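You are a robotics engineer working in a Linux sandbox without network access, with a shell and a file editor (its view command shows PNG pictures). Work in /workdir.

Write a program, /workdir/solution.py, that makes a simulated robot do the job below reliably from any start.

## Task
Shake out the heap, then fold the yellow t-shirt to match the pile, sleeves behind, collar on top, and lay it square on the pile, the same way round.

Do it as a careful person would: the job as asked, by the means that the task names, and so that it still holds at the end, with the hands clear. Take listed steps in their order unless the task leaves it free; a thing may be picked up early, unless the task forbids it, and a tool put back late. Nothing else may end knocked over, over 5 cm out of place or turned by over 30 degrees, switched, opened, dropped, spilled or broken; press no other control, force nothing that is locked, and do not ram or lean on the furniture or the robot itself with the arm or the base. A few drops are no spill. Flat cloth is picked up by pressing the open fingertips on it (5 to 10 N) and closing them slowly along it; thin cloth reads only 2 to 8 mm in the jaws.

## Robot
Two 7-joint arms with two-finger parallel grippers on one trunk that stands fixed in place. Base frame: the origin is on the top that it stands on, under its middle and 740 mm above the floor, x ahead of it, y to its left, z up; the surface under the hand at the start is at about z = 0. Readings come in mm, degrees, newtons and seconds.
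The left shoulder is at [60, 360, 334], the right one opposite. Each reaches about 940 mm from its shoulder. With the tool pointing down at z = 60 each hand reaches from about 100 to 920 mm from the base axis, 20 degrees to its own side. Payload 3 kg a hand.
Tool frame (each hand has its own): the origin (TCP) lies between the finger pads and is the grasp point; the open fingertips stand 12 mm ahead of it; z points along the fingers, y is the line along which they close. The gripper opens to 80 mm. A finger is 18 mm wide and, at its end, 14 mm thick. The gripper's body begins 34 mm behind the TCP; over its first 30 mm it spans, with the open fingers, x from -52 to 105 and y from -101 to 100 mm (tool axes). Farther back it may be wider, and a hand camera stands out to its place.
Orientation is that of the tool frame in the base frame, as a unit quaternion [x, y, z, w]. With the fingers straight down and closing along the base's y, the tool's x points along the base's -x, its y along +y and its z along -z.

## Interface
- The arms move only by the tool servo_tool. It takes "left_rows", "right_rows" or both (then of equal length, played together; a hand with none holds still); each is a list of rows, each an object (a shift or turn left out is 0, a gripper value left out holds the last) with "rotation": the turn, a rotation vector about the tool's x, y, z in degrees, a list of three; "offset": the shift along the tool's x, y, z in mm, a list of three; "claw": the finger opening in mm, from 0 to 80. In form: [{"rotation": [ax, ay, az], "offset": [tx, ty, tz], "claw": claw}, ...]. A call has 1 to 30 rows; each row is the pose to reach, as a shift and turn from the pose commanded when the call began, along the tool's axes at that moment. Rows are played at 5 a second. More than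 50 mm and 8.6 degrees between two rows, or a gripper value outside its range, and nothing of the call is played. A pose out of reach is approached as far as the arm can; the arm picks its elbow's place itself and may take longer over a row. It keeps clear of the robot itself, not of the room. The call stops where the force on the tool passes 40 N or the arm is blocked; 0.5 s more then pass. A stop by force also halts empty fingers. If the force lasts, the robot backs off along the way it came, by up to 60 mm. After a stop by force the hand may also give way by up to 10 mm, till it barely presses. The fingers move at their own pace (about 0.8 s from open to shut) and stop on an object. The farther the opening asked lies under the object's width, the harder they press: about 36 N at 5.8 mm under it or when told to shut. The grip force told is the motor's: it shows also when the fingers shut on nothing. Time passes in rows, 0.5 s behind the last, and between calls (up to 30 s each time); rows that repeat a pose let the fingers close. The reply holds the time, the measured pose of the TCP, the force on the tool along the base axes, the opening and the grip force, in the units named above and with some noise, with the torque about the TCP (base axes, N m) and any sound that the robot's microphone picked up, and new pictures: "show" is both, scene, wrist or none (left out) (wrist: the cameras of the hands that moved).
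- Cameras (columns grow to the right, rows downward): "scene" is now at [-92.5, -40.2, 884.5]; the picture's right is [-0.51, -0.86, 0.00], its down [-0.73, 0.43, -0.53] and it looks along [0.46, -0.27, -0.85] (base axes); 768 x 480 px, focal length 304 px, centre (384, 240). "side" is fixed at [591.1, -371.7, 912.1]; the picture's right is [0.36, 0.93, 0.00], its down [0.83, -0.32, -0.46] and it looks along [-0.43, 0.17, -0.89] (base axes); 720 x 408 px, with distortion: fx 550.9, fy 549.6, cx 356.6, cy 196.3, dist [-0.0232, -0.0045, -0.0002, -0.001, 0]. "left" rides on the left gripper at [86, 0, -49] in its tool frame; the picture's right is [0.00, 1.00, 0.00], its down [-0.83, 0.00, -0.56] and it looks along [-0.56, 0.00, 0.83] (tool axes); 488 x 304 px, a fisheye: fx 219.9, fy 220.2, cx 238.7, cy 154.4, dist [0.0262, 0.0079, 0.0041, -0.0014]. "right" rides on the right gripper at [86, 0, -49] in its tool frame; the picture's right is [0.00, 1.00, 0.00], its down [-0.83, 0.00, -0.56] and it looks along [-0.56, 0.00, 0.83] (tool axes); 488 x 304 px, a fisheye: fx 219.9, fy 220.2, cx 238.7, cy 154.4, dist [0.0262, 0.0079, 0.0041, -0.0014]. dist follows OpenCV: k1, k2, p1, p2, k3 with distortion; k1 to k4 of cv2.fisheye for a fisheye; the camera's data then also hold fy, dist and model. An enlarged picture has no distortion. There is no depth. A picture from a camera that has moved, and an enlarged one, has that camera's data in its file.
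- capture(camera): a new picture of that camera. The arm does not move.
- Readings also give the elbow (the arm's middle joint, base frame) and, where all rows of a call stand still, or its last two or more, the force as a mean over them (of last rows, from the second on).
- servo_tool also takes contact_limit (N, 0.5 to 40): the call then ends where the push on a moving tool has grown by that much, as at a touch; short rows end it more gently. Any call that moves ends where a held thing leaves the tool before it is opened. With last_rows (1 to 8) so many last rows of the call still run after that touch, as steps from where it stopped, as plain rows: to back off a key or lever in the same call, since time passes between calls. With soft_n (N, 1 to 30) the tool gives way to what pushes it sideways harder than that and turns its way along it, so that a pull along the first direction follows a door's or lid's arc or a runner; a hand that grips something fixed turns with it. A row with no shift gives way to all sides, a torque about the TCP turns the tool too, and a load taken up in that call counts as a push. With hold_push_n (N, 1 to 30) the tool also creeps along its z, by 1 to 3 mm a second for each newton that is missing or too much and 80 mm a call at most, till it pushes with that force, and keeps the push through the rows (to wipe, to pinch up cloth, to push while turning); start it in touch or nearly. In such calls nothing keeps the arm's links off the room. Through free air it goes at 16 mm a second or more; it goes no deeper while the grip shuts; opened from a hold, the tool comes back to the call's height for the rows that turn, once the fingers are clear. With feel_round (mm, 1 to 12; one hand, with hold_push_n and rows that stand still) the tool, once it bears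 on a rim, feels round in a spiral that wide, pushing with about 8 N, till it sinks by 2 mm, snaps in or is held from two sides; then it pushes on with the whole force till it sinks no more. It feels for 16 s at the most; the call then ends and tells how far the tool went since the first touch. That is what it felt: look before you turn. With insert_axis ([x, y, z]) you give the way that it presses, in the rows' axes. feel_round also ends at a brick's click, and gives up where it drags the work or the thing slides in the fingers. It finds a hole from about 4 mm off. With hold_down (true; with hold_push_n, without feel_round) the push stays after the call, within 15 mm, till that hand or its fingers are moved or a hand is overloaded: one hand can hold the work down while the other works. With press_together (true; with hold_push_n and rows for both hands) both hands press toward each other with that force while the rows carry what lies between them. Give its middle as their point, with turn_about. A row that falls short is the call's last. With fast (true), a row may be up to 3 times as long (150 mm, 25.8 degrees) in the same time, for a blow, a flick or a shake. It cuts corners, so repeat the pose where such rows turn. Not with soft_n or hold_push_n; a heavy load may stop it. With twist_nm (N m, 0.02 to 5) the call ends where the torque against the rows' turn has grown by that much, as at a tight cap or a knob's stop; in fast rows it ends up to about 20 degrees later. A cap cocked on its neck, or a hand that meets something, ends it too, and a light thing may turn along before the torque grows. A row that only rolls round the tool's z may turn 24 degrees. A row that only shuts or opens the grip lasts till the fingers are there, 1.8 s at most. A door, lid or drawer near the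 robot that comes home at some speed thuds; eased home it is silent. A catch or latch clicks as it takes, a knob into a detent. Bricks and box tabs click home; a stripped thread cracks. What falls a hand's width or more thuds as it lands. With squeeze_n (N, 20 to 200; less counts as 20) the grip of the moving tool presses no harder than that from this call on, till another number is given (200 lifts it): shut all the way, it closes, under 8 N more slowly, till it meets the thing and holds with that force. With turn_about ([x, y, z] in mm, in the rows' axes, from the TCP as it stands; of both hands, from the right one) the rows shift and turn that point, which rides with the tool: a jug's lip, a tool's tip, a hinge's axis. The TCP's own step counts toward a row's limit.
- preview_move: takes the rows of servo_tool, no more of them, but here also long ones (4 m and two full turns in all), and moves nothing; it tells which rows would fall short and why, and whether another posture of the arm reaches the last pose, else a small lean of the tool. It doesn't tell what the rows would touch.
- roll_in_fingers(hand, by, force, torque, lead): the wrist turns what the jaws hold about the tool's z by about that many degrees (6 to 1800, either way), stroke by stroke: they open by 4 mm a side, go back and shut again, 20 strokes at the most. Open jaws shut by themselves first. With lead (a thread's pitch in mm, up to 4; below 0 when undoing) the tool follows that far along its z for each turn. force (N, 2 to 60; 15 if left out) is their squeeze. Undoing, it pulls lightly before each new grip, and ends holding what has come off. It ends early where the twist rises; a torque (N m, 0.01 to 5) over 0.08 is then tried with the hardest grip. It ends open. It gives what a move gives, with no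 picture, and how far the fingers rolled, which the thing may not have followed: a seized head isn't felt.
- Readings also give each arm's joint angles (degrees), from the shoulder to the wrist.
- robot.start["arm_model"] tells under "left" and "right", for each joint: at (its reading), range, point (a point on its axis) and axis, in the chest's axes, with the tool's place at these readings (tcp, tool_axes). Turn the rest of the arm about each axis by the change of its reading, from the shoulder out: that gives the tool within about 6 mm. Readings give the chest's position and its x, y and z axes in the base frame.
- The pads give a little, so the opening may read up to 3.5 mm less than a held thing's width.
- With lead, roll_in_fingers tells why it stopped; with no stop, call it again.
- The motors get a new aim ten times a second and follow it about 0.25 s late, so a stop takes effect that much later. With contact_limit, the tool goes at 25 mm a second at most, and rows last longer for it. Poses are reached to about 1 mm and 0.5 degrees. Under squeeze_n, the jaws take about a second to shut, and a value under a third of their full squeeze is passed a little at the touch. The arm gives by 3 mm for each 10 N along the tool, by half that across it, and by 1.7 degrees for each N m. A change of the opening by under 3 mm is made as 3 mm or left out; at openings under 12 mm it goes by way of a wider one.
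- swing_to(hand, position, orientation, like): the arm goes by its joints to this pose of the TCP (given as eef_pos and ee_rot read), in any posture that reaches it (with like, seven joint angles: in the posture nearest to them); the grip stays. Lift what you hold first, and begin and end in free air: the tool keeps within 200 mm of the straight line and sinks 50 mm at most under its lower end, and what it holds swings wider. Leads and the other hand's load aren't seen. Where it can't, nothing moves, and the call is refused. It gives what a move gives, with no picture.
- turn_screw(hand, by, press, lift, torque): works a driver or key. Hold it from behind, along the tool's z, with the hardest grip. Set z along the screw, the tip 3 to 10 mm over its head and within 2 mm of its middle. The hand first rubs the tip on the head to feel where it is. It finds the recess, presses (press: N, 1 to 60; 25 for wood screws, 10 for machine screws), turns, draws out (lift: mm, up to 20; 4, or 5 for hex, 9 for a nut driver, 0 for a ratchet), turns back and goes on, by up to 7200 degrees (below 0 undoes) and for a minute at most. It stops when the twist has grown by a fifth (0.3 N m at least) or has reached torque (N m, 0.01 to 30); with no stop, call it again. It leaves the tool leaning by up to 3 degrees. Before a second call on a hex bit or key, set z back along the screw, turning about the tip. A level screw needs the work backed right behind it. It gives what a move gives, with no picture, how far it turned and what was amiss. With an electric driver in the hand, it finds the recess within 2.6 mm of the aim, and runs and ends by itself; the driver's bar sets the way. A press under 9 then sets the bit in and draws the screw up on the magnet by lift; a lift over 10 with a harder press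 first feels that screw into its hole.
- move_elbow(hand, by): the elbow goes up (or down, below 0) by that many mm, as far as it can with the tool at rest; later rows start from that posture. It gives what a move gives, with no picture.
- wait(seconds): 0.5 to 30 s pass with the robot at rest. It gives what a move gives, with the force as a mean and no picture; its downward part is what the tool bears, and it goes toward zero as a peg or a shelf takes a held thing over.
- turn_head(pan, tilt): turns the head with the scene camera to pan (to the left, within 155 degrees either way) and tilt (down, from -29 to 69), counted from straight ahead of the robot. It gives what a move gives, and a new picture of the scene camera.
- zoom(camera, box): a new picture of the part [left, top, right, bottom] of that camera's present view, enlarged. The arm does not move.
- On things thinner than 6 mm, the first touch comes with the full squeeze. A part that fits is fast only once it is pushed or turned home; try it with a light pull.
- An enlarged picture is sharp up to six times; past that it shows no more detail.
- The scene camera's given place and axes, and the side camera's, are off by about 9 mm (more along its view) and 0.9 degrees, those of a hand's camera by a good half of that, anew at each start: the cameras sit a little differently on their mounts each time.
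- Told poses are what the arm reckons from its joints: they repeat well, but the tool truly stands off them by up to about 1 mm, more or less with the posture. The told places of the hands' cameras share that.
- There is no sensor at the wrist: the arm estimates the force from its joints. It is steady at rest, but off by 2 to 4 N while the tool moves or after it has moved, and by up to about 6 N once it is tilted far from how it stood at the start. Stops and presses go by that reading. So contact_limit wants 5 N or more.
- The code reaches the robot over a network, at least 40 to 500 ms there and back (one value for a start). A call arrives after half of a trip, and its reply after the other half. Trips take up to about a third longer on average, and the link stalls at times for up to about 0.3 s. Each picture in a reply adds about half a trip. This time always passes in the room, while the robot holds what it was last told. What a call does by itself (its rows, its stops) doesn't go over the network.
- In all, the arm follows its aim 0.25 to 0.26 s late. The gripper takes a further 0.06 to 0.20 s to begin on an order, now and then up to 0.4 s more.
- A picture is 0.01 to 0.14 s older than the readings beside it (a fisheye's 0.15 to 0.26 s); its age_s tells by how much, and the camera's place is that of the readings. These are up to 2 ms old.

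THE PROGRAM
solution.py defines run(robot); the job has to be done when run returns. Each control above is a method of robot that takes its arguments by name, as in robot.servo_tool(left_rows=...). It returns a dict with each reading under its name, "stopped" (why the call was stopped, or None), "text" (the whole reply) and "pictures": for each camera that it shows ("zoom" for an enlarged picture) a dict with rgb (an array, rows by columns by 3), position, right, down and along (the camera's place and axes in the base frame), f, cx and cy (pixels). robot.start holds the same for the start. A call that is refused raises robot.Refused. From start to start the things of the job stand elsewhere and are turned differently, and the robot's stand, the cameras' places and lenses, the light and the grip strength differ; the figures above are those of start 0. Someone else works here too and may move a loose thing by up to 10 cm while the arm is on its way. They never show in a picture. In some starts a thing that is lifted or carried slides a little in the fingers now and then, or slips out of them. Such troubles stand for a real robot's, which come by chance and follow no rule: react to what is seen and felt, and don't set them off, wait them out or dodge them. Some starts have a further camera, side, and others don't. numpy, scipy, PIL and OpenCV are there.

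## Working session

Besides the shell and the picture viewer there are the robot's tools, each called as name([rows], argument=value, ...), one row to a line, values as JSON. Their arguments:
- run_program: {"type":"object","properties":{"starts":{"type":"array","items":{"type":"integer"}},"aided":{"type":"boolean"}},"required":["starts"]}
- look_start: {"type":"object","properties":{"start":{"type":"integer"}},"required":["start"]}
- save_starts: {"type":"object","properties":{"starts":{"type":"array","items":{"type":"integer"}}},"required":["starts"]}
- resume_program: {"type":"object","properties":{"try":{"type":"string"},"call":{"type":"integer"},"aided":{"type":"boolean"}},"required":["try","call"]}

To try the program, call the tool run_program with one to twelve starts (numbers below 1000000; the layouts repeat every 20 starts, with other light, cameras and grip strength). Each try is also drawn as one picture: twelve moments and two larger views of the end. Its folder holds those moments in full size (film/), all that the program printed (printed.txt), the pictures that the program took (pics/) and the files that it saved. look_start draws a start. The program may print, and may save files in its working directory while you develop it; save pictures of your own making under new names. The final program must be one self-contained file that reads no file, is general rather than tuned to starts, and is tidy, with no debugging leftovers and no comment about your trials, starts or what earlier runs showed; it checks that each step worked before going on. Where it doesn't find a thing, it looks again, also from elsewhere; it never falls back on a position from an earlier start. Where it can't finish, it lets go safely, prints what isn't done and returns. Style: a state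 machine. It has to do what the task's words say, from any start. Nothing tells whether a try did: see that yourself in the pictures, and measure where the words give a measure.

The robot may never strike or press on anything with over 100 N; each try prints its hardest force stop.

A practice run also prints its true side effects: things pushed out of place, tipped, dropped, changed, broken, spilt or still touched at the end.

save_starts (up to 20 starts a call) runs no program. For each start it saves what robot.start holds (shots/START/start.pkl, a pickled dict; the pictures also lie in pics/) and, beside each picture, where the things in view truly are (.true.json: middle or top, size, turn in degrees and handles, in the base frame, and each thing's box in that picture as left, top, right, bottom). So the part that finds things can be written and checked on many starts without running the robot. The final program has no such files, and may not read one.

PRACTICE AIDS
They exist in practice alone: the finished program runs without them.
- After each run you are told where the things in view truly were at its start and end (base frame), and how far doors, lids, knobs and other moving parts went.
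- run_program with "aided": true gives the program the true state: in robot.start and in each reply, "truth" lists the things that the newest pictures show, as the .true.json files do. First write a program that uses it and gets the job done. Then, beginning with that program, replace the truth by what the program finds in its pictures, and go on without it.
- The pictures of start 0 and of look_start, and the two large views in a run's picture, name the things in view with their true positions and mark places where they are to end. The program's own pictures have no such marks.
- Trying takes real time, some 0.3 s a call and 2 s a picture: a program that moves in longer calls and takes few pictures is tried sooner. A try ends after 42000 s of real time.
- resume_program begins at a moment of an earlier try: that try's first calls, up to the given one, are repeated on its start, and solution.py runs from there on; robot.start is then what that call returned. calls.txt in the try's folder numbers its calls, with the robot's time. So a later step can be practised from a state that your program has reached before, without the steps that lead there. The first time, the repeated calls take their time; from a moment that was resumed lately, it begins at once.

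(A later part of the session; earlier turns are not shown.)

run_program(starts=[52,79,4,72,73,74,75,76,77,78,80,81], aided=true)

```text
start 52: the program crashed; ended at 154 s after 78 calls; force stops 0; side effects: none; picture: runs/023_start52/film.png
truly, at the start (base frame, mm): yellow t-shirt middle [373.0, -325.0, 35.0], its own corners (two of the hem, then the upper outer ends) [[417.0, -332.0, 1.0], [367.0, -352.0, 2.0], [257.0, -335.0, 1.0], [413.0, -267.0, 1.0]], the middle of its top edge [343.0, -325.0, 56.0], 18% lying open; folded teal t-shirt middle [444.0, 58.0, 39.0], turned 79.0 degrees; folded red t-shirt middle [434.0, 60.0, 18.0], turned 76.0 degrees; clothes board middle [438.0, 55.0, 4.0], turned 77.0 degrees
truly, at the end (base frame, mm): yellow t-shirt middle [373.0, -323.0, 32.0], its own corners (two of the hem, then the upper outer ends) [[417.0, -332.0, 1.0], [367.0, -352.0, 2.0], [257.0, -335.0, 1.0], [413.0, -267.0, 1.0]], the middle of its top edge [343.0, -323.0, 54.0], 18% lying open; folded teal t-shirt middle [444.0, 58.0, 39.0], turned 79.0 degrees; folded red t-shirt middle [434.0, 60.0, 18.0], turned 76.0 degrees; clothes board middle [438.0, 55.0, 4.0], turned 77.0 degrees
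Traceback (most recent call last):
  File "solution.py", line 1079, in run
    result("park")
    ~~~~~~^^^^^^^^
  File "solution.py", line 1049, in result
    e = A(seen); say("RESULT", tag, "Ly %d Lx %d Rx %d q3 %d..%d" % (e[:, 0].max(), e[:, 1].min(), e[:, 2].min(), e[:, 3].min(), e[:, 3].max())); seen.clear()
                                                                     ~^^^^^^
IndexError: too many indices for array: array is 1-dimensional, but 2 were indexed

start 79: the program crashed; ended at 156 s after 77 calls; force stops 0; side effects: none; picture: runs/023_start79/film.png
truly, at the start (base frame, mm): yellow t-shirt middle [373.0, -325.0, 35.0], its own corners (two of the hem, then the upper outer ends) [[417.0, -332.0, 1.0], [367.0, -352.0, 2.0], [257.0, -334.0, 1.0], [413.0, -267.0, 1.0]], the middle of its top edge [343.0, -324.0, 56.0], 18% lying open; folded teal t-shirt middle [420.0, 82.0, 39.0], turned 83.0 degrees; folded red t-shirt middle [410.0, 86.0, 18.0], turned 81.0 degrees; clothes board middle [414.0, 78.0, 4.0], turned 82.0 degrees
truly, at the end (base frame, mm): yellow t-shirt middle [373.0, -323.0, 32.0], its own corners (two of the hem, then the upper outer ends) [[417.0, -332.0, 1.0], [367.0, -352.0, 2.0], [257.0, -335.0, 1.0], [413.0, -267.0, 1.0]], the middle of its top edge [341.0, -321.0, 51.0], 18% lying open; folded teal t-shirt middle [420.0, 82.0, 39.0], turned 83.0 degrees; folded red t-shirt middle [410.0, 86.0, 18.0], turned 81.0 degrees; clothes board middle [414.0, 78.0, 4.0], turned 82.0 degrees
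Traceback (most recent call last):
  File "solution.py", line 1079, in run
    result("park")
    ~~~~~~^^^^^^^^
  File "solution.py", line 1049, in result
    e = A(seen); say("RESULT", tag, "Ly %d Lx %d Rx %d q3 %d..%d" % (e[:, 0].max(), e[:, 1].min(), e[:, 2].min(), e[:, 3].min(), e[:, 3].max())); seen.clear()
                                                                     ~^^^^^^
IndexError: too many indices for array: array is 1-dimensional, but 2 were indexed

start 4: the program crashed; ended at 141 s after 78 calls; force stops 0; side effects: none; picture: runs/023_start4/film.png
truly, at the start (base frame, mm): yellow t-shirt middle [373.0, -325.0, 35.0], its own corners (two of the hem, then the upper outer ends) [[417.0, -332.0, 1.0], [367.0, -352.0, 2.0], [257.0, -334.0, 1.0], [413.0, -267.0, 1.0]], the middle of its top edge [343.0, -324.0, 56.0], 18% lying open; folded teal t-shirt middle [409.0, 111.0, 39.0], turned 99.0 degrees; folded red t-shirt middle [397.0, 100.0, 18.0], turned 96.0 degrees; clothes board middle [404.0, 106.0, 4.0], turned 97.0 degrees
truly, at the end (base frame, mm): yellow t-shirt middle [373.0, -323.0, 32.0], its own corners (two of the hem, then the upper outer ends) [[417.0, -332.0, 1.0], [367.0, -352.0, 2.0], [257.0, -334.0, 1.0], [413.0, -267.0, 1.0]], the middle of its top edge [343.0, -323.0, 54.0], 18% lying open; folded teal t-shirt middle [409.0, 111.0, 39.0], turned 99.0 degrees; folded red t-shirt middle [397.0, 100.0, 18.0], turned 96.0 degrees; clothes board middle [404.0, 106.0, 4.0], turned 97.0 degrees
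Traceback (most recent call last):
  File "solution.py", line 1079, in run
    result("park")
    ~~~~~~^^^^^^^^
  File "solution.py", line 1049, in result
    e = A(seen); say("RESULT", tag, "Ly %d Lx %d Rx %d q3 %d..%d" % (e[:, 0].max(), e[:, 1].min(), e[:, 2].min(), e[:, 3].min(), e[:, 3].max())); seen.clear()
                                                                     ~^^^^^^
IndexError: too many indices for array: array is 1-dimensional, but 2 were indexed

start 72: the program crashed; ended at 136 s after 76 calls; force stops 0; side effects: none; picture: runs/023_start72/film.png
truly, at the start (base frame, mm): yellow t-shirt middle [373.0, -325.0, 35.0], its own corners (two of the hem, then the upper outer ends) [[417.0, -332.0, 1.0], [367.0, -352.0, 2.0], [257.0, -334.0, 1.0], [413.0, -267.0, 1.0]], the middle of its top edge [343.0, -324.0, 56.0], 18% lying open; folded teal t-shirt middle [444.0, 58.0, 39.0], turned 79.0 degrees; folded red t-shirt middle [434.0, 60.0, 18.0], turned 76.0 degrees; clothes board middle [438.0, 55.0, 4.0], turned 77.0 degrees
truly, at the end (base frame, mm): yellow t-shirt middle [373.0, -323.0, 32.0], its own corners (two of the hem, then the upper outer ends) [[417.0, -332.0, 1.0], [367.0, -352.0, 2.0], [257.0, -334.0, 1.0], [413.0, -267.0, 1.0]], the middle of its top edge [343.0, -323.0, 54.0], 18% lying open; folded teal t-shirt middle [444.0, 58.0, 39.0], turned 79.0 degrees; folded red t-shirt middle [434.0, 60.0, 18.0], turned 76.0 degrees; clothes board middle [438.0, 55.0, 4.0], turned 77.0 degrees
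Traceback (most recent call last):
  File "solution.py", line 1079, in run
    result("park")
    ~~~~~~^^^^^^^^
  File "solution.py", line 1049, in result
    e = A(seen); say("RESULT", tag, "Ly %d Lx %d Rx %d q3 %d..%d" % (e[:, 0].max(), e[:, 1].min(), e[:, 2].min(), e[:, 3].min(), e[:, 3].max())); seen.clear()
                                                                     ~^^^^^^
IndexError: too many indices for array: array is 1-dimensional, but 2 were indexed

start 73: the program crashed; ended at 139 s after 83 calls; force stops 0; side effects: none; picture: runs/023_start73/film.png
truly, at the start (base frame, mm): yellow t-shirt middle [347.0, -325.0, 35.0], its own corners (two of the hem, then the upper outer ends) [[303.0, -318.0, 1.0], [353.0, -298.0, 2.0], [463.0, -316.0, 1.0], [307.0, -383.0, 1.0]], the middle of its top edge [377.0, -326.0, 56.0], 18% lying open; folded teal t-shirt middle [423.0, 80.0, 39.0], turned 79.0 degrees; folded red t-shirt middle [413.0, 82.0, 18.0], turned 77.0 degrees; clothes board middle [417.0, 76.0, 4.0], turned 78.0 degrees
truly, at the end (base frame, mm): yellow t-shirt middle [347.0, -325.0, 35.0], its own corners (two of the hem, then the upper outer ends) [[303.0, -318.0, 1.0], [353.0, -298.0, 2.0], [463.0, -316.0, 1.0], [307.0, -383.0, 1.0]], the middle of its top edge [377.0, -326.0, 56.0], 18% lying open; folded teal t-shirt middle [423.0, 80.0, 39.0], turned 79.0 degrees; folded red t-shirt middle [413.0, 82.0, 18.0], turned 77.0 degrees; clothes board middle [417.0, 76.0, 4.0], turned 78.0 degrees
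Traceback (most recent call last):
  File "solution.py", line 1079, in run
    result("park")
    ~~~~~~^^^^^^^^
  File "solution.py", line 1049, in result
    e = A(seen); say("RESULT", tag, "Ly %d Lx %d Rx %d q3 %d..%d" % (e[:, 0].max(), e[:, 1].min(), e[:, 2].min(), e[:, 3].min(), e[:, 3].max())); seen.clear()
                                                                     ~^^^^^^
IndexError: too many indices for array: array is 1-dimensional, but 2 were indexed

start 74: the program crashed; ended at 156 s after 73 calls; force stops 0; side effects: none; picture: runs/023_start74/film.png
truly, at the start (base frame, mm): yellow t-shirt middle [373.0, -325.0, 35.0], its own corners (two of the hem, then the upper outer ends) [[417.0, -332.0, 1.0], [367.0, -352.0, 2.0], [257.0, -334.0, 1.0], [413.0, -267.0, 1.0]], the middle of its top edge [343.0, -324.0, 56.0], 18% lying open; folded teal t-shirt middle [432.0, 44.0, 39.0], turned 103.0 degrees; folded red t-shirt middle [421.0, 32.0, 18.0], turned 100.0 degrees; clothes board middle [427.0, 39.0, 4.0], turned 102.0 degrees
truly, at the end (base frame, mm): yellow t-shirt middle [373.0, -322.0, 32.0], its own corners (two of the hem, then the upper outer ends) [[417.0, -332.0, 1.0], [367.0, -352.0, 2.0], [257.0, -335.0, 1.0], [413.0, -267.0, 1.0]], the middle of its top edge [340.0, -321.0, 50.0], 18% lying open; folded teal t-shirt middle [432.0, 44.0, 39.0], turned 103.0 degrees; folded red t-shirt middle [421.0, 32.0, 18.0], turned 100.0 degrees; clothes board middle [427.0, 39.0, 4.0], turned 102.0 degrees
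Traceback (most recent call last):
  File "solution.py", line 1079, in run
    result("park")
    ~~~~~~^^^^^^^^
  File "solution.py", line 1049, in result
    e = A(seen); say("RESULT", tag, "Ly %d Lx %d Rx %d q3 %d..%d" % (e[:, 0].max(), e[:, 1].min(), e[:, 2].min(), e[:, 3].min(), e[:, 3].max())); seen.clear()
                                                                     ~^^^^^^
IndexError: too many indices for array: array is 1-dimensional, but 2 were indexed

start 75: the program crashed; ended at 140 s after 77 calls; force stops 0; side effects: none; picture: runs/023_start75/film.png
truly, at the start (base frame, mm): yellow t-shirt middle [351.0, -322.0, 32.0], its own corners (two of the hem, then the upper outer ends) [[355.0, -401.0, 1.0], [347.0, -329.0, 1.0], [449.0, -273.0, 1.0], [274.0, -377.0, 1.0]], the middle of its top edge [373.0, -238.0, 5.0], 21% lying open; folded teal t-shirt middle [436.0, 98.0, 39.0], turned 96.0 degrees; folded red t-shirt middle [425.0, 89.0, 18.0], turned 94.0 degrees; clothes board middle [432.0, 93.0, 4.0], turned 95.0 degrees
truly, at the end (base frame, mm): yellow t-shirt middle [351.0, -322.0, 32.0], its own corners (two of the hem, then the upper outer ends) [[355.0, -401.0, 1.0], [347.0, -329.0, 1.0], [449.0, -273.0, 1.0], [274.0, -377.0, 1.0]], the middle of its top edge [373.0, -238.0, 5.0], 21% lying open; folded teal t-shirt middle [436.0, 98.0, 39.0], turned 96.0 degrees; folded red t-shirt middle [425.0, 89.0, 18.0], turned 94.0 degrees; clothes board middle [432.0, 93.0, 4.0], turned 95.0 degrees
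Traceback (most recent call last):
  File "solution.py", line 1079, in run
    result("park")
    ~~~~~~^^^^^^^^
  File "solution.py", line 1049, in result
    e = A(seen); say("RESULT", tag, "Ly %d Lx %d Rx %d q3 %d..%d" % (e[:, 0].max(), e[:, 1].min(), e[:, 2].min(), e[:, 3].min(), e[:, 3].max())); seen.clear()
                                                                     ~^^^^^^
IndexError: too many indices for array: array is 1-dimensional, but 2 were indexed

start 76: the program ran to its end; ended at 135 s after 80 calls; force stops 0; side effects: none; picture: runs/023_start76/film.png
truly, at the start (base frame, mm): yellow t-shirt middle [373.0, -325.0, 35.0], its own corners (two of the hem, then the upper outer ends) [[417.0, -332.0, 1.0], [367.0, -352.0, 2.0], [257.0, -334.0, 1.0], [413.0, -267.0, 1.0]], the middle of its top edge [343.0, -324.0, 56.0], 18% lying open; folded teal t-shirt middle [366.0, 169.0, 39.0], turned 110.0 degrees; folded red t-shirt middle [357.0, 159.0, 18.0], turned 107.0 degrees; clothes board middle [363.0, 163.0, 4.0], turned 108.0 degrees
truly, at the end (base frame, mm): yellow t-shirt middle [373.0, -325.0, 35.0], its own corners (two of the hem, then the upper outer ends) [[417.0, -332.0, 1.0], [367.0, -352.0, 2.0], [257.0, -334.0, 1.0], [413.0, -267.0, 1.0]], the middle of its top edge [344.0, -324.0, 56.0], 18% lying open; folded teal t-shirt middle [366.0, 169.0, 39.0], turned 110.0 degrees; folded red t-shirt middle [357.0, 159.0, 18.0], turned 107.0 degrees; clothes board middle [363.0, 163.0, 4.0], turned 108.0 degrees

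start 77: the program crashed; ended at 141 s after 78 calls; force stops 0; side effects: none; picture: runs/023_start77/film.png
truly, at the start (base frame, mm): yellow t-shirt middle [351.0, -322.0, 32.0], its own corners (two of the hem, then the upper outer ends) [[355.0, -401.0, 1.0], [347.0, -329.0, 1.0], [449.0, -273.0, 1.0], [274.0, -377.0, 1.0]], the middle of its top edge [373.0, -238.0, 5.0], 21% lying open; folded teal t-shirt middle [405.0, 60.0, 39.0], turned 88.0 degrees; folded red t-shirt middle [395.0, 59.0, 18.0], turned 85.0 degrees; clothes board middle [399.0, 55.0, 4.0], turned 86.0 degrees
truly, at the end (base frame, mm): yellow t-shirt middle [351.0, -322.0, 32.0], its own corners (two of the hem, then the upper outer ends) [[355.0, -401.0, 1.0], [347.0, -329.0, 1.0], [449.0, -273.0, 1.0], [274.0, -377.0, 1.0]], the middle of its top edge [373.0, -238.0, 5.0], 21% lying open; folded teal t-shirt middle [405.0, 60.0, 39.0], turned 88.0 degrees; folded red t-shirt middle [395.0, 59.0, 18.0], turned 85.0 degrees; clothes board middle [399.0, 55.0, 4.0], turned 86.0 degrees
Traceback (most recent call last):
  File "solution.py", line 1079, in run
    result("park")
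    ~~~~~~^^^^^^^^
  File "solution.py", line 1049, in result
    e = A(seen); say("RESULT", tag, "Ly %d Lx %d Rx %d q3 %d..%d" % (e[:, 0].max(), e[:, 1].min(), e[:, 2].min(), e[:, 3].min(), e[:, 3].max())); seen.clear()
                                                                     ~^^^^^^
IndexError: too many indices for array: array is 1-dimensional, but 2 were indexed

start 78: the program crashed; ended at 165 s after 77 calls; force stops 0; side effects: none; picture: runs/023_start78/film.png
truly, at the start (base frame, mm): yellow t-shirt middle [373.0, -325.0, 35.0], its own corners (two of the hem, then the upper outer ends) [[417.0, -332.0, 1.0], [367.0, -352.0, 2.0], [257.0, -335.0, 1.0], [413.0, -267.0, 1.0]], the middle of its top edge [343.0, -325.0, 56.0], 18% lying open; folded teal t-shirt middle [416.0, 126.0, 39.0], turned 106.0 degrees; folded red t-shirt middle [406.0, 115.0, 18.0], turned 104.0 degrees; clothes board middle [412.0, 120.0, 4.0], turned 105.0 degrees
truly, at the end (base frame, mm): yellow t-shirt middle [373.0, -323.0, 32.0], its own corners (two of the hem, then the upper outer ends) [[417.0, -332.0, 1.0], [367.0, -352.0, 2.0], [257.0, -335.0, 1.0], [413.0, -267.0, 1.0]], the middle of its top edge [342.0, -319.0, 51.0], 18% lying open; folded teal t-shirt middle [416.0, 126.0, 39.0], turned 106.0 degrees; folded red t-shirt middle [406.0, 115.0, 18.0], turned 104.0 degrees; clothes board middle [412.0, 120.0, 4.0], turned 105.0 degrees
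Traceback (most recent call last):
  File "solution.py", line 1079, in run
    result("park")
    ~~~~~~^^^^^^^^
  File "solution.py", line 1049, in result
    e = A(seen); say("RESULT", tag, "Ly %d Lx %d Rx %d q3 %d..%d" % (e[:, 0].max(), e[:, 1].min(), e[:, 2].min(), e[:, 3].min(), e[:, 3].max())); seen.clear()
                                                                     ~^^^^^^
IndexError: too many indices for array: array is 1-dimensional, but 2 were indexed

start 80: the program crashed; ended at 154 s after 80 calls; force stops 0; side effects: none; picture: runs/023_start80/film.png
truly, at the start (base frame, mm): yellow t-shirt middle [351.0, -322.0, 32.0], its own corners (two of the hem, then the upper outer ends) [[355.0, -401.0, 1.0], [347.0, -329.0, 1.0], [449.0, -273.0, 1.0], [274.0, -377.0, 1.0]], the middle of its top edge [373.0, -238.0, 5.0], 21% lying open; folded teal t-shirt middle [420.0, 117.0, 39.0], turned 103.0 degrees; folded red t-shirt middle [409.0, 105.0, 18.0], turned 100.0 degrees; clothes board middle [416.0, 112.0, 4.0], turned 102.0 degrees
truly, at the end (base frame, mm): yellow t-shirt middle [351.0, -322.0, 32.0], its own corners (two of the hem, then the upper outer ends) [[355.0, -401.0, 1.0], [347.0, -329.0, 1.0], [449.0, -273.0, 1.0], [274.0, -377.0, 1.0]], the middle of its top edge [373.0, -238.0, 5.0], 21% lying open; folded teal t-shirt middle [420.0, 117.0, 39.0], turned 103.0 degrees; folded red t-shirt middle [409.0, 105.0, 18.0], turned 100.0 degrees; clothes board middle [416.0, 112.0, 4.0], turned 102.0 degrees
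Traceback (most recent call last):
  File "solution.py", line 1079, in run
    result("park")
    ~~~~~~^^^^^^^^
  File "solution.py", line 1049, in result
    e = A(seen); say("RESULT", tag, "Ly %d Lx %d Rx %d q3 %d..%d" % (e[:, 0].max(), e[:, 1].min(), e[:, 2].min(), e[:, 3].min(), e[:, 3].max())); seen.clear()
                                                                     ~^^^^^^
IndexError: too many indices for array: array is 1-dimensional, but 2 were indexed

start 81: the program crashed; ended at 151 s after 76 calls; force stops 0; side effects: none; picture: runs/023_start81/film.png
truly, at the start (base frame, mm): yellow t-shirt middle [373.0, -325.0, 35.0], its own corners (two of the hem, then the upper outer ends) [[417.0, -332.0, 1.0], [367.0, -352.0, 2.0], [257.0, -334.0, 1.0], [413.0, -267.0, 1.0]], the middle of its top edge [343.0, -324.0, 56.0], 18% lying open; folded teal t-shirt middle [393.0, 162.0, 39.0], turned 91.0 degrees; folded red t-shirt middle [383.0, 158.0, 18.0], turned 88.0 degrees; clothes board middle [388.0, 158.0, 4.0], turned 90.0 degrees
truly, at the end (base frame, mm): yellow t-shirt middle [373.0, -323.0, 32.0], its own corners (two of the hem, then the upper outer ends) [[417.0, -332.0, 1.0], [367.0, -352.0, 2.0], [257.0, -335.0, 1.0], [413.0, -267.0, 1.0]], the middle of its top edge [340.0, -321.0, 50.0], 18% lying open; folded teal t-shirt middle [393.0, 162.0, 39.0], turned 91.0 degrees; folded red t-shirt middle [383.0, 158.0, 18.0], turned 88.0 degrees; clothes board middle [388.0, 158.0, 4.0], turned 90.0 degrees
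Traceback (most recent call last):
  File "solution.py", line 1079, in run
    result("park")
    ~~~~~~^^^^^^^^
  File "solution.py", line 1049, in result
    e = A(seen); say("RESULT", tag, "Ly %d Lx %d Rx %d q3 %d..%d" % (e[:, 0].max(), e[:, 1].min(), e[:, 2].min(), e[:, 3].min(), e[:, 3].max())); seen.clear()
                                                                     ~^^^^^^
IndexError: too many indices for array: array is 1-dimensional, but 2 were indexed
```

```bash
cd /workdir; grep RESULT runs/023_start*/log.txt | cut -c1-220 | head -120
```

```text
runs/023_start4/log.txt:RESULT start Ly 351 Lx 139 Rx -138 q3 5..5
runs/023_start4/log.txt:RESULT (393, 162, 1) stop 99 Ly 412 Lx 5 Rx -33 q3 -17..6
runs/023_start4/log.txt:RESULT park Ly 351 Lx 138 Rx 268 q3 -4..-4
runs/023_start4/log.txt:RESULT (393, 162, 1) stop 99 Ly 415 Lx 4 Rx -45 q3 -17..6
runs/023_start4/log.txt:RESULT park Ly 350 Lx 140 Rx 266 q3 -4..-4
runs/023_start4/log.txt:RESULT (444, 94, -3) stop 99 Ly 398 Lx 26 Rx -46 q3 -13..7
runs/023_start4/log.txt:RESULT park Ly 351 Lx 140 Rx 275 q3 -1..-1
runs/023_start4/log.txt:RESULT (417, 143, 19) stop 7 fake slip keeper {'right'} Ly 415 Lx 0 Rx -45 q3 -11..9
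runs/023_start4/log.txt:RESULT (417, 143, 19) stop 7 fake slip keeper {'right'} Ly 402 Lx 18 Rx 98 q3 -10..-3
runs/023_start52/log.txt:RESULT start Ly 351 Lx 140 Rx -45 q3 7..28
runs/023_start52/log.txt:RESULT (393, 162, 1) stop 99 Ly 413 Lx 5 Rx -35 q3 -17..7
runs/023_start52/log.txt:RESULT park Ly 350 Lx 139 Rx 267 q3 -6..-6
runs/023_start52/log.txt:RESULT (409, 111, 9) stop 99 Ly 419 Lx 2 Rx -45 q3 -15..6
runs/023_start52/log.txt:RESULT park Ly 351 Lx 139 Rx 276 q3 -3..-3
runs/023_start52/log.txt:RESULT (409, 111, 9) stop 99 Ly 419 Lx 2 Rx -44 q3 -15..6
runs/023_start52/log.txt:RESULT park Ly 350 Lx 139 Rx 277 q3 1..1
runs/023_start52/log.txt:RESULT (383, 138, 24) stop 6 fake slip keeper {'right'} Ly 456 Lx -30 Rx -45 q3 -13..6
runs/023_start52/log.txt:RESULT (383, 138, 24) stop 6 fake slip keeper {'right'} Ly 456 Lx -30 Rx 83 q3 -13..-3
runs/023_start72/log.txt:RESULT start Ly 351 Lx 138 Rx -148 q3 -4..-4
runs/023_start72/log.txt:RESULT (373, 139, 22) stop 99 Ly 459 Lx -40 Rx -33 q3 -22..38
runs/023_start72/log.txt:RESULT park Ly 349 Lx 139 Rx 277 q3 36..36
runs/023_start72/log.txt:RESULT (383, 138, 24) stop 99 Ly 455 Lx -30 Rx -46 q3 -22..49
runs/023_start72/log.txt:RESULT park Ly 348 Lx 138 Rx 284 q3 45..45
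runs/023_start72/log.txt:RESULT (383, 138, 24) stop 99 Ly 454 Lx -31 Rx -45 q3 -22..45
runs/023_start72/log.txt:RESULT park Ly 348 Lx 139 Rx 283 q3 43..43
runs/023_start72/log.txt:RESULT (409, 111, 9) stop 5 fake slip keeper {'right'} Ly 403 Lx 19 Rx -46 q3 -5..43
runs/023_start72/log.txt:RESULT (409, 111, 9) stop 5 fake slip keeper {'right'} Ly 403 Lx 19 Rx 52 q3 -5..-4
runs/023_start73/log.txt:RESULT start Ly 351 Lx 140 Rx -45 q3 -7..-7
runs/023_start73/log.txt:RESULT (393, 162, 1) stop 99 Ly 414 Lx 4 Rx -35 q3 -17..6
runs/023_start73/log.txt:RESULT park Ly 351 Lx 139 Rx 265 q3 -4..-4
runs/023_start73/log.txt:RESULT (366, 169, 20) stop 99 Ly 463 Lx -64 Rx -46 q3 -24..28
runs/023_start73/log.txt:RESULT park Ly 351 Lx 139 Rx 279 q3 2..2
runs/023_start73/log.txt:RESULT (383, 138, 24) stop 99 Ly 453 Lx -32 Rx -46 q3 -22..49
runs/023_start73/log.txt:RESULT park Ly 348 Lx 138 Rx 285 q3 45..45
runs/023_start73/log.txt:RESULT (417, 143, 19) stop 11 fake slip keeper {'right'} Ly 425 Lx 4 Rx -46 q3 -20..45
runs/023_start73/log.txt:RESULT (417, 143, 19) stop 11 fake slip keeper {'right'} Ly 352 Lx 138 Rx 120 q3 -21..-20
runs/023_start74/log.txt:RESULT start Ly 351 Lx 139 Rx -46 q3 -3..-3
runs/023_start74/log.txt:RESULT (366, 169, 20) stop 99 Ly 462 Lx -62 Rx -32 q3 -24..23
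runs/023_start74/log.txt:RESULT park Ly 349 Lx 140 Rx 278 q3 22..22
runs/023_start74/log.txt:RESULT (409, 111, 9) stop 99 Ly 420 Lx 3 Rx -47 q3 -16..22
runs/023_start74/log.txt:RESULT park Ly 351 Lx 138 Rx 276 q3 0..0
runs/023_start74/log.txt:RESULT (393, 162, 1) stop 99 Ly 413 Lx 6 Rx -45 q3 -17..6
runs/023_start74/log.txt:RESULT park Ly 351 Lx 139 Rx 266 q3 -6..-6
runs/023_start74/log.txt:RESULT (369, 38, -14) stop 2 fake slip keeper {'right'} Ly 351 Lx 140 Rx -79 q3 -6..6
runs/023_start74/log.txt:RESULT (369, 38, -14) stop 2 fake slip keeper {'right'} Ly 351 Lx 140 Rx -79 q3 -14..4
runs/023_start75/log.txt:RESULT start Ly 351 Lx 140 Rx -46 q3 0..0
runs/023_start75/log.txt:RESULT (393, 162, 1) stop 99 Ly 414 Lx 3 Rx -36 q3 -17..6
runs/023_start75/log.txt:RESULT park Ly 350 Lx 138 Rx 267 q3 -7..-7
runs/023_start75/log.txt:RESULT (417, 143, 19) stop 99 Ly 426 Lx 1 Rx -45 q3 -20..16
runs/023_start75/log.txt:RESULT park Ly 350 Lx 139 Rx 299 q3 14..14
runs/023_start75/log.txt:RESULT (373, 139, 22) stop 99 Ly 460 Lx -41 Rx -46 q3 -22..45
runs/023_start75/log.txt:RESULT park Ly 349 Lx 138 Rx 277 q3 20..20
runs/023_start75/log.txt:RESULT (444, 94, -3) stop 6 fake slip keeper {'right'} Ly 399 Lx 26 Rx -46 q3 -9..20
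runs/023_start75/log.txt:RESULT (444, 94, -3) stop 6 fake slip keeper {'right'} Ly 399 Lx 26 Rx 92 q3 -9..-1
runs/023_start76/log.txt:RESULT start Ly 350 Lx 139 Rx -89 q3 -5..-5
runs/023_start76/log.txt:RESULT (366, 169, 20) stop 99 Ly 464 Lx -66 Rx -32 q3 -24..30
runs/023_start76/log.txt:RESULT park Ly 350 Lx 140 Rx 277 q3 29..29
runs/023_start76/log.txt:RESULT (370, 58, -30) stop 99 Ly 392 Lx 24 Rx -73 q3 -5..29
runs/023_start76/log.txt:RESULT park Ly 351 Lx 140 Rx 159 q3 -3..-3
runs/023_start76/log.txt:RESULT (373, 139, 22) stop 99 Ly 458 Lx -38 Rx -45 q3 -22..43
runs/023_start76/log.txt:RESULT park Ly 348 Lx 139 Rx 277 q3 41..41
runs/023_start76/log.txt:RESULT (366, 169, 20) stop 11 fake slip keeper {'right'} Ly 463 Lx -63 Rx -47 q3 -24..41
runs/023_start76/log.txt:RESULT TROUBLE a hand fell short of its goal
runs/023_start77/log.txt:RESULT start Ly 351 Lx 139 Rx -45 q3 -1..-1
runs/023_start77/log.txt:RESULT (393, 162, 1) stop 99 Ly 413 Lx 5 Rx -36 q3 -17..6
runs/023_start77/log.txt:RESULT park Ly 351 Lx 139 Rx 267 q3 -7..-7
runs/023_start77/log.txt:RESULT (409, 111, 9) stop 99 Ly 419 Lx 4 Rx -46 q3 -16..6
runs/023_start77/log.txt:RESULT park Ly 350 Lx 138 Rx 276 q3 1..1
runs/023_start77/log.txt:RESULT (409, 111, 9) stop 99 Ly 420 Lx 1 Rx -46 q3 -16..6
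runs/023_start77/log.txt:RESULT park Ly 351 Lx 138 Rx 276 q3 -1..-1
runs/023_start77/log.txt:RESULT (409, 111, 9) stop 7 fake slip keeper {'right'} Ly 417 Lx 1 Rx -47 q3 -9..6
runs/023_start77/log.txt:RESULT (409, 111, 9) stop 7 fake slip keeper {'right'} Ly 404 Lx 13 Rx 85 q3 -8..-3
runs/023_start78/log.txt:RESULT start Ly 351 Lx 139 Rx -45 q3 -3..-3
runs/023_start78/log.txt:RESULT (393, 162, 1) stop 99 Ly 413 Lx 5 Rx -36 q3 -17..6
runs/023_start78/log.txt:RESULT park Ly 351 Lx 139 Rx 267 q3 -6..-6
runs/023_start78/log.txt:RESULT (393, 162, 1) stop 99 Ly 414 Lx 5 Rx -46 q3 -17..6
runs/023_start78/log.txt:RESULT park Ly 351 Lx 140 Rx 267 q3 -7..-7
runs/023_start78/log.txt:RESULT (409, 111, 9) stop 99 Ly 418 Lx 4 Rx -45 q3 -15..6
runs/023_start78/log.txt:RESULT park Ly 351 Lx 138 Rx 278 q3 -1..-1
runs/023_start78/log.txt:RESULT (417, 143, 19) stop 6 fake slip keeper {'right'} Ly 425 Lx 1 Rx -46 q3 -14..6
runs/023_start78/log.txt:RESULT (417, 143, 19) stop 6 fake slip keeper {'right'} Ly 425 Lx 1 Rx 94 q3 -14..-1
runs/023_start79/log.txt:RESULT start Ly 350 Lx 139 Rx -91 q3 4..4
runs/023_start79/log.txt:RESULT (373, 139, 22) stop 99 Ly 460 Lx -40 Rx -34 q3 -22..37
runs/023_start79/log.txt:RESULT park Ly 350 Lx 140 Rx 277 q3 34..34
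runs/023_start79/log.txt:RESULT (366, 169, 20) stop 99 Ly 462 Lx -64 Rx -45 q3 -24..34
runs/023_start79/log.txt:RESULT park Ly 350 Lx 140 Rx 278 q3 29..29
runs/023_start79/log.txt:RESULT (409, 111, 9) stop 99 Ly 420 Lx 3 Rx -46 q3 -15..29
runs/023_start79/log.txt:RESULT park Ly 351 Lx 138 Rx 277 q3 0..0
runs/023_start79/log.txt:RESULT (444, 94, -3) stop 6 fake slip keeper {'right'} Ly 397 Lx 25 Rx -45 q3 -9..6
runs/023_start79/log.txt:RESULT (444, 94, -3) stop 6 fake slip keeper {'right'} Ly 397 Lx 25 Rx 93 q3 -9..-3
runs/023_start80/log.txt:RESULT start Ly 351 Lx 140 Rx -45 q3 -3..-3
runs/023_start80/log.txt:RESULT (366, 169, 20) stop 99 Ly 462 Lx -64 Rx -32 q3 -24..23
runs/023_start80/log.txt:RESULT park Ly 349 Lx 139 Rx 277 q3 22..22
runs/023_start80/log.txt:RESULT (444, 58, -11) stop 99 Ly 379 Lx 50 Rx -46 q3 -9..22
runs/023_start80/log.txt:RESULT park Ly 350 Lx 140 Rx 251 q3 -2..-2
runs/023_start80/log.txt:RESULT (366, 169, 20) stop 99 Ly 461 Lx -63 Rx -45 q3 -24..23
runs/023_start80/log.txt:RESULT park Ly 350 Lx 140 Rx 276 q3 22..22
runs/023_start80/log.txt:RESULT (366, 169, 20) stop 8 fake slip keeper {'right'} Ly 464 Lx -61 Rx -45 q3 -21..22
runs/023_start80/log.txt:RESULT (366, 169, 20) stop 8 fake slip keeper {'right'} Ly 419 Lx 21 Rx 119 q3 -21..-4
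runs/023_start81/log.txt:RESULT start Ly 352 Lx 139 Rx -44 q3 -7..-7
runs/023_start81/log.txt:RESULT (373, 139, 22) stop 99 Ly 462 Lx -40 Rx -35 q3 -118..6
runs/023_start81/log.txt:RESULT park Ly 393 Lx 138 Rx 275 q3 -81..-12
runs/023_start81/log.txt:RESULT (432, 44, 13) stop 99 Ly 404 Lx 25 Rx -46 q3 -13..22
runs/023_start81/log.txt:RESULT park Ly 351 Lx 139 Rx 280 q3 6..6
runs/023_start81/log.txt:RESULT (444, 58, -11) stop 99 Ly 380 Lx 51 Rx -46 q3 -9..6
runs/023_start81/log.txt:RESULT park Ly 351 Lx 140 Rx 251 q3 -4..-4
runs/023_start81/log.txt:RESULT (369, 38, -14) stop 4 fake slip keeper {'right'} Ly 351 Lx 60 Rx -79 q3 -4..9
runs/023_start81/log.txt:RESULT (369, 38, -14) stop 4 fake slip keeper {'right'} Ly 351 Lx 60 Rx -38 q3 -8..7
```

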